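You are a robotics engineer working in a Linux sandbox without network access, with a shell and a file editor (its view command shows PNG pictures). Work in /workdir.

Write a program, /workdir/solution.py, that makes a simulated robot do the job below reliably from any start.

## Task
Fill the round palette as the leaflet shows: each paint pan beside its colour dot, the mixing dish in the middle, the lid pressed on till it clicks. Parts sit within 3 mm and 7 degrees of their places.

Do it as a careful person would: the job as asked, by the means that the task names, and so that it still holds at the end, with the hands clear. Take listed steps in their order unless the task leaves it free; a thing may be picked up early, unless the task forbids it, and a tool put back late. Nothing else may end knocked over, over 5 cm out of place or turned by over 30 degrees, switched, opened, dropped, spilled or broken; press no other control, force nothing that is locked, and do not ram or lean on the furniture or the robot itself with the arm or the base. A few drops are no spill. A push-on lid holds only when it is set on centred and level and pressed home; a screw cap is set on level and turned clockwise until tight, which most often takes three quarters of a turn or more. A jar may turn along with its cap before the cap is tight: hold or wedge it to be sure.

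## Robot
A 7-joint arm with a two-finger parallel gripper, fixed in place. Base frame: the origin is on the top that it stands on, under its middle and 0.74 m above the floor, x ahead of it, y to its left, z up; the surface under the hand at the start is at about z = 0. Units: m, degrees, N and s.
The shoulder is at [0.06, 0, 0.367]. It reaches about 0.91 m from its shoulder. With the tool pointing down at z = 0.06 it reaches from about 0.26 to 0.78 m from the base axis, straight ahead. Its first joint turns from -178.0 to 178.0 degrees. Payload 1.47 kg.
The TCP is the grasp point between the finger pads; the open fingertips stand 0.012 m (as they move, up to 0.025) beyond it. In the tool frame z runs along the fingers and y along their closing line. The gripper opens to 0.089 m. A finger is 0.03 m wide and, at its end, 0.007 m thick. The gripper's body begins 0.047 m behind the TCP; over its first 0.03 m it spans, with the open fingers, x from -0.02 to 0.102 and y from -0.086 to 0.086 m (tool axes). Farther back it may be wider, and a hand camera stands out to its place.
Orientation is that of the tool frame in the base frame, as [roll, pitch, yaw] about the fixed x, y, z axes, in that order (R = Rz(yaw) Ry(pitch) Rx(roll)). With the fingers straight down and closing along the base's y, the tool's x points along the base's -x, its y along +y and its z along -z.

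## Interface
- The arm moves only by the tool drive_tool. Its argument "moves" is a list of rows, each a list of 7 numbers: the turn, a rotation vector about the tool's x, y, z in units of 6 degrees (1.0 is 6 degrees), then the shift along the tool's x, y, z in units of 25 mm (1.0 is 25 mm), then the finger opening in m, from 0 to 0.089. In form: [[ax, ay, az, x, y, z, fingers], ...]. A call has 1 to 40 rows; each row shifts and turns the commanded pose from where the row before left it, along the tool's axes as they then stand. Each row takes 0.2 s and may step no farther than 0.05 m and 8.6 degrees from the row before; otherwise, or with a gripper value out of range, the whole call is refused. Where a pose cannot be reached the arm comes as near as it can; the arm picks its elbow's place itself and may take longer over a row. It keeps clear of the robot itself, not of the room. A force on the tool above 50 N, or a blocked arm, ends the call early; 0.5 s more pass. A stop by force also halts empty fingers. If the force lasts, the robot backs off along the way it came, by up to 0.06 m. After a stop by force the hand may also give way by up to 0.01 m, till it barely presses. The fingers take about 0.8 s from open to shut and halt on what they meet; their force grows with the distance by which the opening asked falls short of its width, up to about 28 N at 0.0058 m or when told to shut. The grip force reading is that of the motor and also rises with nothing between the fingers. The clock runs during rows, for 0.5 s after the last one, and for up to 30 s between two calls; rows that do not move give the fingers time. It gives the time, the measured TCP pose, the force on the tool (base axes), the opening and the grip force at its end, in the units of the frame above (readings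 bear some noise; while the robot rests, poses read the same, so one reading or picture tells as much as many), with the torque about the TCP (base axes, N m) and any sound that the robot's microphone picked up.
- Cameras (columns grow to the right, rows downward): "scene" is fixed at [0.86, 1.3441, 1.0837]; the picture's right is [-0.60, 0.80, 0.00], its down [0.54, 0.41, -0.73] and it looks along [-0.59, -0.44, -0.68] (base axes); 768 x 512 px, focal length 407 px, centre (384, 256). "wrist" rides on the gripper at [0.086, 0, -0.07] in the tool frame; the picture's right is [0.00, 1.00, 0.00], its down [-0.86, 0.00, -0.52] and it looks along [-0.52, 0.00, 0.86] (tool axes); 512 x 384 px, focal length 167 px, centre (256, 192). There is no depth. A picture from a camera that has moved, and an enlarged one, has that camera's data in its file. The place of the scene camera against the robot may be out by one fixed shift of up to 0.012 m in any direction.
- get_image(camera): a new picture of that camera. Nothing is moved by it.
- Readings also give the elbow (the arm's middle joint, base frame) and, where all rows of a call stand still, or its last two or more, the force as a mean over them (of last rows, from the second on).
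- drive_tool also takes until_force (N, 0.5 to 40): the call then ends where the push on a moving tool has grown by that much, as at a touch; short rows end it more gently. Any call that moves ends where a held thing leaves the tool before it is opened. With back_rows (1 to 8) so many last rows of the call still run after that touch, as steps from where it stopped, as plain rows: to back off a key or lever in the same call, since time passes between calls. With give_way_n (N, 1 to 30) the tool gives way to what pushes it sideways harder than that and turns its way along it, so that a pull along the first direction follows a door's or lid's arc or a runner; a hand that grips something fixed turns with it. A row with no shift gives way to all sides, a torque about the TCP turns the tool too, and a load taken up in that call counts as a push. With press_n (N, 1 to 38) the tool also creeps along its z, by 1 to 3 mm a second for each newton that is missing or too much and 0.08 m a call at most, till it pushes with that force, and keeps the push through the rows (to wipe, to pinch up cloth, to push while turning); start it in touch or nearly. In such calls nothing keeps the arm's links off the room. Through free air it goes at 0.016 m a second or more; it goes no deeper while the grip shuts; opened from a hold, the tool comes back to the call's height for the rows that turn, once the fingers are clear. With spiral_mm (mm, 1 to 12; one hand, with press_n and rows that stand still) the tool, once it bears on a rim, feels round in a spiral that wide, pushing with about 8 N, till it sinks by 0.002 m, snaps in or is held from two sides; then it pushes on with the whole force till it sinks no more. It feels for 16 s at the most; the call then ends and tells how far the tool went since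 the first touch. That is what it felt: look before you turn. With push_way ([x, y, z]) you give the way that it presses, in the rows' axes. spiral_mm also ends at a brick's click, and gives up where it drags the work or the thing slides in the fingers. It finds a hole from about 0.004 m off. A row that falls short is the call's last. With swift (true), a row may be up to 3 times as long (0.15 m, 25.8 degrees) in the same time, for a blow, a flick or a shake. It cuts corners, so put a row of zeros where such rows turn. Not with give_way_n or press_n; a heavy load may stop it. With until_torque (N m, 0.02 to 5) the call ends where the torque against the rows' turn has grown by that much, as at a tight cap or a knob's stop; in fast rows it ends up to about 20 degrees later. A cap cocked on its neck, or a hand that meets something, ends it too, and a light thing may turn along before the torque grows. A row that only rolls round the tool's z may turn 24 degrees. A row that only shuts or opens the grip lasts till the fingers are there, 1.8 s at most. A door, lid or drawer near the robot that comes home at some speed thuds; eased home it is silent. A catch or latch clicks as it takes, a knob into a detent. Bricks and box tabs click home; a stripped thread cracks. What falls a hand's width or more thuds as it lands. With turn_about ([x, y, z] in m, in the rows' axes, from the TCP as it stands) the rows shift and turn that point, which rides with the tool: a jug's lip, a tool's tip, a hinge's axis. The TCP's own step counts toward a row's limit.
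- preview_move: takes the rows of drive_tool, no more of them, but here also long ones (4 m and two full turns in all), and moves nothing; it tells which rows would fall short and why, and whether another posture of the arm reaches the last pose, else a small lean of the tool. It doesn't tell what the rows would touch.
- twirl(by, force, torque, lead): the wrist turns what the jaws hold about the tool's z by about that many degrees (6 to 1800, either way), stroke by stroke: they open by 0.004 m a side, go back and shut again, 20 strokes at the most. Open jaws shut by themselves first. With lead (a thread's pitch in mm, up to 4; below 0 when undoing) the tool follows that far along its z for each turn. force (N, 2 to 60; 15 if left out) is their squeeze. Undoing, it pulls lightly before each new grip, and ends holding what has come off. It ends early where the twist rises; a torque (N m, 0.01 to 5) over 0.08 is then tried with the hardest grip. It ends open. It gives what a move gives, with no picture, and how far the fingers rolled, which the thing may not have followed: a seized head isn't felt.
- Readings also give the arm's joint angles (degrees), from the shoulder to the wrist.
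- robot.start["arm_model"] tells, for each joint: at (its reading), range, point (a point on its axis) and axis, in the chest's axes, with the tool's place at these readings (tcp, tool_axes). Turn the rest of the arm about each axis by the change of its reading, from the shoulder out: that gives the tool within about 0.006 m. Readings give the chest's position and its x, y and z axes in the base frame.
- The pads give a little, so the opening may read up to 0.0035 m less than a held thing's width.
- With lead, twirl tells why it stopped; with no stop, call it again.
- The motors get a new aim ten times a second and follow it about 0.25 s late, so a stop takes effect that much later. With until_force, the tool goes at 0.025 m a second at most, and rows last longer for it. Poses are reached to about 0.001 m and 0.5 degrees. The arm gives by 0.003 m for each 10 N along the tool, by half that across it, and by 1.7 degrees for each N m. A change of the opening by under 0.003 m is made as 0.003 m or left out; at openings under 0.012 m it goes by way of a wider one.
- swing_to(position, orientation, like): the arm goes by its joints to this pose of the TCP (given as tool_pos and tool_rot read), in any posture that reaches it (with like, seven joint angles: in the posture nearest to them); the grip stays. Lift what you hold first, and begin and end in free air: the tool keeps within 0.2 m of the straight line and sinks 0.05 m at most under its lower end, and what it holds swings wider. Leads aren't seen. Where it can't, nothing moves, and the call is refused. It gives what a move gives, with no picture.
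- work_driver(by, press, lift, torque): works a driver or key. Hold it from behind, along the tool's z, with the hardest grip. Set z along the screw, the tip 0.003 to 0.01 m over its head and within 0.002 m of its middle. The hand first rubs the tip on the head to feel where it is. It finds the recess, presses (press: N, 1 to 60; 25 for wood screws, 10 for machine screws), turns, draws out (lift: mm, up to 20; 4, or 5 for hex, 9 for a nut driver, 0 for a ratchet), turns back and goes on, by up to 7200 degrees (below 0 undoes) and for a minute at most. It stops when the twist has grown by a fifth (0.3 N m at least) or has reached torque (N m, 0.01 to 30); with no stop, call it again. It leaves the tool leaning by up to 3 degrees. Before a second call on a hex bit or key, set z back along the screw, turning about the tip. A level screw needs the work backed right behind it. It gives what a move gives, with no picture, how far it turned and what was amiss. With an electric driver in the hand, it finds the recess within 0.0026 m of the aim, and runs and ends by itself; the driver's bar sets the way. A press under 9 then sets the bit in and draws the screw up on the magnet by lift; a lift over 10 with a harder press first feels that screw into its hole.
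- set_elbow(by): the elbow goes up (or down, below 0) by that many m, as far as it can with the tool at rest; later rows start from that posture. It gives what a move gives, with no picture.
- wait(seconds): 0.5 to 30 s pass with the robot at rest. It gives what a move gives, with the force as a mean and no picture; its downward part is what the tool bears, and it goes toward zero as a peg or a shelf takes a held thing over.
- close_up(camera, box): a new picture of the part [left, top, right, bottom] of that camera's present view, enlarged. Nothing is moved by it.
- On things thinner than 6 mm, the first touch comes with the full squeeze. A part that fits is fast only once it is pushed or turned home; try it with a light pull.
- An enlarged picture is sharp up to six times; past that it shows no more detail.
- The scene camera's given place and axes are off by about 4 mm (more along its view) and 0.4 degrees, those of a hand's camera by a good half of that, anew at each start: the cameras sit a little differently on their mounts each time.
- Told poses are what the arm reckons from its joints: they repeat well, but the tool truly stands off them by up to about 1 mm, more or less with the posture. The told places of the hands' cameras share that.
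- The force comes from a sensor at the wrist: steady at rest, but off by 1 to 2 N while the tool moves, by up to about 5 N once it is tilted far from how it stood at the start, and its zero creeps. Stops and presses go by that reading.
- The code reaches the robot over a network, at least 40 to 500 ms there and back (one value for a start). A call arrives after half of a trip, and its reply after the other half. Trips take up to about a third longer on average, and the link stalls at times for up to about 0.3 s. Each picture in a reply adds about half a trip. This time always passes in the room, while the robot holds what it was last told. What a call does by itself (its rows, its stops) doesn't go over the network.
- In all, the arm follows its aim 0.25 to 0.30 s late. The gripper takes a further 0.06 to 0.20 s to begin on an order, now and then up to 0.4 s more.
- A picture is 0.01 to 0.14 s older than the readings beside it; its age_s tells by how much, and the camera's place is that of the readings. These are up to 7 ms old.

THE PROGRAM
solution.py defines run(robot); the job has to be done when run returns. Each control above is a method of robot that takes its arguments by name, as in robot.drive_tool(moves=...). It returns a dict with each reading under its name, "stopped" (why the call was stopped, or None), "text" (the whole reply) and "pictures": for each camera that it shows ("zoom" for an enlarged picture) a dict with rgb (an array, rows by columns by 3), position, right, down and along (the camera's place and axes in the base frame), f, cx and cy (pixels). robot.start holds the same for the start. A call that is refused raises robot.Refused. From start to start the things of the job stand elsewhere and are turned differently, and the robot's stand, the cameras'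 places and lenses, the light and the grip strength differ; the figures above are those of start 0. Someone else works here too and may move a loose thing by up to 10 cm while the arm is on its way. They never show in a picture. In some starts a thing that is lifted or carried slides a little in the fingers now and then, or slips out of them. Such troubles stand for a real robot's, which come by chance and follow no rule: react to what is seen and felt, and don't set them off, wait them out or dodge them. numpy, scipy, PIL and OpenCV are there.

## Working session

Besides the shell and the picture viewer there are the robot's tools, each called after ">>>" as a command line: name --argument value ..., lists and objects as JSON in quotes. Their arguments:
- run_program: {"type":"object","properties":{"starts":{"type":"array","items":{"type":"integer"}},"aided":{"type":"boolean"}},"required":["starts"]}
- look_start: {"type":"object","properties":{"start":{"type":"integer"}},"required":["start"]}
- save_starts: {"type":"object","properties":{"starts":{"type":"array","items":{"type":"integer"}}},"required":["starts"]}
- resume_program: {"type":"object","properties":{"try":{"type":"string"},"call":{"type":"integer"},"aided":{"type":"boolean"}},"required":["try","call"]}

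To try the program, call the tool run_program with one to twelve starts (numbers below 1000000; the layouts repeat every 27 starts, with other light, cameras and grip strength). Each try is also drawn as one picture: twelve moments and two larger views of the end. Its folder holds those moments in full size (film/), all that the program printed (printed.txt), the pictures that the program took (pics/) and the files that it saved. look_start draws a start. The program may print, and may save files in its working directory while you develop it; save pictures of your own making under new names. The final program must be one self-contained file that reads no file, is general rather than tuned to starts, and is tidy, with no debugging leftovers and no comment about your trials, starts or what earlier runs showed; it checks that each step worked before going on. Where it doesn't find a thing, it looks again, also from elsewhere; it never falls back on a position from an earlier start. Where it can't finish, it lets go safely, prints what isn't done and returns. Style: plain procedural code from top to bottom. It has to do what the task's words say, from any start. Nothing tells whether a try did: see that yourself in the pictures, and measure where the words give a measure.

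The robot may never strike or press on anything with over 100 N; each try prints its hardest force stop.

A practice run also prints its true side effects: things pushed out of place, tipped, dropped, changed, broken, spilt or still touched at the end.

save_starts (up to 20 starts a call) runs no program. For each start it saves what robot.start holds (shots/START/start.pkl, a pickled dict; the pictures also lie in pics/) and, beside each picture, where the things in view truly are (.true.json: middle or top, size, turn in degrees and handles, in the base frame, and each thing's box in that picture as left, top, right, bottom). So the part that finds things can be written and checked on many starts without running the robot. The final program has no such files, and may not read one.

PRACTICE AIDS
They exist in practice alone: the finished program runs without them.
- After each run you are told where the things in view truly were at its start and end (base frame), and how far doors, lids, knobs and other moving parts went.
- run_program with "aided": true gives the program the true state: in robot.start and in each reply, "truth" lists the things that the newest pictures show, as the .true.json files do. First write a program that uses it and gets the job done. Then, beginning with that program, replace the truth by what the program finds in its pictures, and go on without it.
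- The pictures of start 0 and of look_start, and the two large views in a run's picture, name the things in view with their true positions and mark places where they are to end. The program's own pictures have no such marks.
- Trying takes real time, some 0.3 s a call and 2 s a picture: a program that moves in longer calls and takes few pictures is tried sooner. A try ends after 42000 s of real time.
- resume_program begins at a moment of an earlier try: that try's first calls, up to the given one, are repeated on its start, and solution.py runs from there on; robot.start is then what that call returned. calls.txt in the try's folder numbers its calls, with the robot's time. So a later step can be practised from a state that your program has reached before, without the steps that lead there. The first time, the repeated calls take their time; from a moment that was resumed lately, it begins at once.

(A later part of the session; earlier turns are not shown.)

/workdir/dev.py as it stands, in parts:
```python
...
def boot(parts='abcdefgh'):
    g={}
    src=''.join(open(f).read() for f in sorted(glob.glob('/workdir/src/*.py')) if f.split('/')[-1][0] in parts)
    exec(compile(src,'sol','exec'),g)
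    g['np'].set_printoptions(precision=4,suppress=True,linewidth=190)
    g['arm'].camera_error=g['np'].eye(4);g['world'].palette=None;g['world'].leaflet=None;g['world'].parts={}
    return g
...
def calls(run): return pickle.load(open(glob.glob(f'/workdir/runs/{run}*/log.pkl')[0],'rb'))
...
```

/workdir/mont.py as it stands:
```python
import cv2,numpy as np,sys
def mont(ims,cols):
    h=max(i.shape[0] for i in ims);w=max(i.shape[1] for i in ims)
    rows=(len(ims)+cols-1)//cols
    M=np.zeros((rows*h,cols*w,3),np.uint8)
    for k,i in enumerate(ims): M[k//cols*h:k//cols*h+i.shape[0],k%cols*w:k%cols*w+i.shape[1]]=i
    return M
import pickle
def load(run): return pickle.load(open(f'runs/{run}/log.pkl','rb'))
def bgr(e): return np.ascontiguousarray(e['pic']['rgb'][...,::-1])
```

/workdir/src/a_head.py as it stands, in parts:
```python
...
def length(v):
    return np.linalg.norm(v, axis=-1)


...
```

>>> run_program --starts '[10,13,35]' --aided true

```text
start 10: the program ran to its end; ended at 116 s after 72 calls; force stops 0; side effects: none; picture: runs/013_start10/film.png
truly, at the start (base frame, m): yellow paint pan middle [0.505, -0.177, 0.018], turned 129.0 degrees; orange paint pan middle [0.105, -0.188, 0.018], turned 160.0 degrees; red paint pan middle [0.56, -0.306, 0.018], turned -174.0 degrees; pink paint pan middle [0.677, -0.172, 0.018], turned -131.0 degrees; purple paint pan middle [0.232, -0.125, 0.015], turned 75.0 degrees; blue paint pan middle [0.507, -0.399, 0.018], turned 168.0 degrees; teal paint pan middle [0.575, -0.223, 0.018], turned 134.0 degrees; green paint pan middle [0.04, -0.188, 0.018], turned 160.0 degrees; gold paint pan middle [0.494, -0.258, 0.018], turned -4.0 degrees; brown paint pan middle [0.734, -0.258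, 0.016], turned -111.0 degrees; grey paint pan middle [-0.025, -0.188, 0.018], turned 172.0 degrees; black paint pan middle [0.632, -0.447, 0.018], turned -46.0 degrees; mixing dish middle [0.737, -0.465, 0.016], turned 85.0 degrees; clear palette lid middle [0.075, -0.343, 0.033], turned 180.0 degrees; round palette middle [0.33, -0.298, 0.018], turned -180.0 degrees; palette board middle [0.33, -0.298, 0.005], turned -180.0 degrees
truly, at the end (base frame, m): yellow paint pan middle [0.505, -0.177, 0.018], turned 129.0 degrees; orange paint pan middle [0.105, -0.188, 0.018], turned 160.0 degrees; red paint pan middle [0.56, -0.306, 0.018], turned -174.0 degrees; pink paint pan middle [0.677, -0.172, 0.018], turned -130.0 degrees; purple paint pan middle [0.319, -0.092, 0.009], turned 66.0 degrees; blue paint pan middle [0.507, -0.399, 0.018], turned 168.0 degrees; teal paint pan middle [0.575, -0.223, 0.018], turned 134.0 degrees; green paint pan middle [0.04, -0.188, 0.018], turned 160.0 degrees; gold paint pan middle [0.494, -0.258, 0.018], turned -3.0 degrees; brown paint pan middle [0.734, -0.258, 0.016], turned -111.0 degrees; grey paint pan middle [-0.025, -0.188, 0.018], turned 172.0 degrees; black paint pan middle [0.632, -0.447, 0.018], turned -46.0 degrees; mixing dish middle [0.737, -0.465, 0.016], turned 85.0 degrees; clear palette lid middle [0.064, -0.352, 0.033], turned -178.0 degrees; round palette middle [0.33, -0.298, 0.018], turned -180.0 degrees; palette board middle [0.33, -0.298, 0.005], turned -180.0 degrees
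pal [ 0.3298 -0.2981  0.0212] -89.82658221972376 [0.33, -0.298, 0.018] cam [-0.1961  0.4132 -0.4952 -0.9483  0.6094 -7.0485]
calls 73 pics 28 robot time 115.1 real 69

start 13: the program ran to its end; ended at 84 s after 60 calls; force stops 0; side effects: none; picture: runs/013_start13/film.png
truly, at the start (base frame, m): yellow paint pan middle [0.221, -0.42, 0.018], turned 23.0 degrees; orange paint pan middle [-0.024, -0.226, 0.018], turned 102.0 degrees; red paint pan middle [0.21, -0.603, 0.018], turned 140.0 degrees; pink paint pan middle [0.417, -0.41, 0.009], turned -80.0 degrees; purple paint pan middle [0.096, -0.263, 0.014], turned -69.0 degrees; blue paint pan middle [0.066, -0.612, 0.018], turned -113.0 degrees; teal paint pan middle [0.252, -0.508, 0.018], turned 106.0 degrees; green paint pan middle [-0.105, -0.161, 0.018], turned 115.0 degrees; gold paint pan middle [0.187, -0.529, 0.018], turned 24.0 degrees; brown paint pan middle [0.267, -0.66, 0.018], turned 160.0 degrees; grey paint pan middle [-0.151, -0.115, 0.018], turned 127.0 degrees; black paint pan middle [0.15, -0.663, 0.018], turned 150.0 degrees; mixing dish middle [0.238, -0.742, 0.02], turned 26.0 degrees; clear palette lid middle [-0.19, -0.296, 0.033], turned 135.0 degrees; leaflet middle [-0.149, -0.679, 0.133], turned 135.0 degrees; round palette middle [0.023, -0.444, 0.018], turned 135.0 degrees
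truly, at the end (base frame, m): yellow paint pan middle [0.221, -0.42, 0.018], turned 23.0 degrees; orange paint pan middle [-0.024, -0.226, 0.018], turned 102.0 degrees; red paint pan middle [0.21, -0.603, 0.018], turned 140.0 degrees; pink paint pan middle [0.417, -0.41, 0.009], turned -80.0 degrees; purple paint pan middle [0.096, -0.263, 0.014], turned -69.0 degrees; blue paint pan middle [0.066, -0.612, 0.018], turned -113.0 degrees; teal paint pan middle [0.252, -0.508, 0.018], turned 106.0 degrees; green paint pan middle [-0.105, -0.161, 0.018], turned 115.0 degrees; gold paint pan middle [0.187, -0.529, 0.018], turned 24.0 degrees; brown paint pan middle [0.267, -0.66, 0.018], turned 160.0 degrees; grey paint pan middle [-0.151, -0.115, 0.018], turned 127.0 degrees; black paint pan middle [0.15, -0.663, 0.018], turned 150.0 degrees; mixing dish middle [0.238, -0.742, 0.02], turned 26.0 degrees; clear palette lid middle [-0.19, -0.296, 0.033], turned 135.0 degrees; round palette middle [0.023, -0.444, 0.018], turned 135.0 degrees; palette board middle [0.023, -0.444, 0.005], turned 135.0 degrees
pal [ 0.0231 -0.4437  0.0224] -135.10734484834762 [0.023, -0.444, 0.018] cam [ 1.0138  0.7598 -6.707   1.1372  1.5641  0.8783]
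calls 61 pics 26 robot time 83.1 real 51

start 35: the program ran to its end; ended at 88 s after 64 calls; force stops 0; side effects: none; picture: runs/013_start35/film.png
truly, at the start (base frame, m): yellow paint pan middle [0.479, -0.145, 0.018], turned 141.0 degrees; orange paint pan middle [0.105, -0.188, 0.018], turned 160.0 degrees; red paint pan middle [0.632, -0.306, 0.018], turned -17.0 degrees; pink paint pan middle [0.693, -0.171, 0.018], turned -131.0 degrees; purple paint pan middle [0.227, -0.123, 0.014], turned 0.0 degrees; blue paint pan middle [0.476, -0.415, 0.018], turned -74.0 degrees; teal paint pan middle [0.575, -0.171, 0.018], turned -24.0 degrees; green paint pan middle [0.04, -0.188, 0.018], turned 160.0 degrees; gold paint pan middle [0.495, -0.278, 0.018], turned -175.0 degrees; brown paint pan middle [0.718, -0.269, 0.018], turned -147.0 degrees; grey paint pan middle [-0.025, -0.188, 0.018], turned 172.0 degrees; black paint pan middle [0.566, -0.352, 0.018], turned -162.0 degrees; mixing dish middle [0.662, -0.439, 0.02], turned -131.0 degrees; clear palette lid middle [0.075, -0.343, 0.033], turned -180.0 degrees; round palette middle [0.33, -0.298, 0.018], turned -180.0 degrees; palette board middle [0.33, -0.298, 0.005], turned -180.0 degrees
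truly, at the end (base frame, m): yellow paint pan middle [0.479, -0.145, 0.018], turned 141.0 degrees; orange paint pan middle [0.105, -0.188, 0.018], turned 160.0 degrees; red paint pan middle [0.632, -0.306, 0.018], turned -17.0 degrees; pink paint pan middle [0.693, -0.171, 0.018], turned -131.0 degrees; purple paint pan middle [0.227, -0.123, 0.014], turned 0.0 degrees; blue paint pan middle [0.476, -0.415, 0.018], turned -74.0 degrees; teal paint pan middle [0.575, -0.171, 0.018], turned -24.0 degrees; green paint pan middle [0.04, -0.188, 0.018], turned 160.0 degrees; gold paint pan middle [0.495, -0.278, 0.018], turned -175.0 degrees; brown paint pan middle [0.718, -0.269, 0.018], turned -147.0 degrees; grey paint pan middle [-0.025, -0.188, 0.018], turned 172.0 degrees; black paint pan middle [0.566, -0.352, 0.018], turned -162.0 degrees; mixing dish middle [0.662, -0.439, 0.02], turned -131.0 degrees; round palette middle [0.33, -0.298, 0.018], turned -180.0 degrees; palette board middle [0.33, -0.298, 0.005], turned -180.0 degrees
pal [ 0.3299 -0.298   0.0205] -90.40614543527234 [0.33, -0.298, 0.018] cam [-1.0536 -0.0214 -0.6819 -3.3728 -3.0044  6.4312]
calls 65 pics 26 robot time 87.8 real 53
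```

```bash
cd /workdir && cat > t_mv.py <<'EOF'
from dev import *
g=boot();globals().update(g)
L=calls(sys.argv[1]);last={};pos=None
for i,e in enumerate(L):
    if 'tool_pos' in e.get('r',{}): pos=e['r']['tool_pos'];tm=e['r']['time']
    for n,t in e.get('T',{}).items():
        c=np.array(t['centre'])
        if n in last and length(c-last[n])>.003: print(i,tm,n,last[n],c,'tool',pos,e['tag'])
        last[n]=c
    if len(sys.argv)>2 and int(sys.argv[2])<=i<=int(sys.argv[3]): print('   ',i,e['name'],pos,e.get('r',{}).get('tool_rot'),e['tag'])
EOF
python3 t_mv.py 013_start10 26 56; python3 t_dim.py 013_start10 013_start13 013_start35 | head -3;python3 t_dim.py 013_start13 | head -3
```

```text
    26 close_up [0.0966, -0.246, 0.2307] None tile
    27 swing_to [0.2892, -0.3304, 0.2541] [-179.6, -12.4, 59.8] 
    28 swing_to [0.5459, -0.2548, 0.23] [179.9, -14.9, 60.1] 
    29 close_up [0.5459, -0.2548, 0.23] None tile
    30 swing_to [0.5305, -0.3974, 0.2298] [-179.7, -15.0, 40.2] 
    31 close_up [0.5305, -0.3974, 0.2298] None tile
    32 swing_to [0.6897, -0.3176, 0.2302] [180.0, -14.7, 20.0] 
    33 close_up [0.6897, -0.3176, 0.2302] None tile
    34 swing_to [0.6579, -0.3985, 0.0809] [-179.9, -14.8, -39.9] 
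    35 close_up [0.6579, -0.3985, 0.0809] None near mixing dish
    36 swing_to [0.7175, -0.352, 0.0516] [179.9, -30.1, -80.0] 
    37 close_up [0.7175, -0.352, 0.0516] None near mixing dish
    38 swing_to [0.5487, -0.4102, 0.1752] [-172.9, -13.6, -126.1] 
    39 swing_to [0.367, -0.3512, 0.247] [-180.0, 0.2, -167.0] 
    40 swing_to [0.2047, -0.3905, 0.1251] [179.9, -30.2, 160.2] 
    41 close_up [0.2047, -0.3905, 0.1251] None near clear palette lid
    42 swing_to [0.0917, -0.3134, 0.1785] [180.0, 0.2, -120.1] 
    43 close_up [0.0917, -0.3134, 0.1785] None near clear palette lid
    44 swing_to [0.257, -0.2265, 0.1239] [172.9, -1.7, -140.2] 
    45 swing_to [0.3291, -0.0897, 0.0772] [179.9, -15.0, -160.0] 
    46 close_up [0.3291, -0.0897, 0.0772] None near purple paint pan
47 72.6 purple paint pan [ 0.232 -0.125  0.015] [ 0.319 -0.092  0.009] tool [0.2782, -0.1631, 0.0712] 
    47 swing_to [0.2782, -0.1631, 0.0712] [-179.5, 13.6, -39.8] 
    48 swing_to [0.2143, -0.2267, 0.0769] [179.9, -14.9, 79.9] 
    49 close_up [0.2143, -0.2267, 0.0769] None near purple paint pan
    50 swing_to [0.4307, -0.3394, 0.0741] [176.1, -21.8, 57.6] 
    51 swing_to [0.6467, -0.3314, 0.0498] [-179.9, -29.9, 40.1] 
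    52 close_up [0.6467, -0.3314, 0.0498] None near brown paint pan
    53 swing_to [0.6971, -0.2282, 0.0984] [-179.9, 0.0, -39.8] 
    54 close_up [0.6971, -0.2282, 0.0984] None near brown paint pan
    55 swing_to [0.5726, -0.2971, 0.1956] [-179.8, 0.1, -84.0] 
    56 swing_to [0.4138, -0.3028, 0.2464] [179.9, 0.0, -128.1] 
59 94.8 clear palette lid [ 0.074 -0.344  0.033] [ 0.064 -0.352  0.033] tool [0.0582, -0.2894, 0.0798] 
pan 69 [ 0.222  0.344 -0.001 -0.429  0.384] mad 0.05384356001465832
dish 9 [ 0.219  0.304 -0.027] mad 0.05923192732400029
lid 9 [-0.179 -0.171 -0.586 -0.635  0.161] mad 0.08490612984713672
pan 22 [ 0.323  0.406 -0.004 -0.455  0.375] mad 0.04466157119348952
dish 5 [ 0.564 -0.005 -0.038] mad 0.06671189831531088
lid 3 [ 0.8   -0.348  1.077 -1.778 -1.15 ] mad 0.0813569698323457
```

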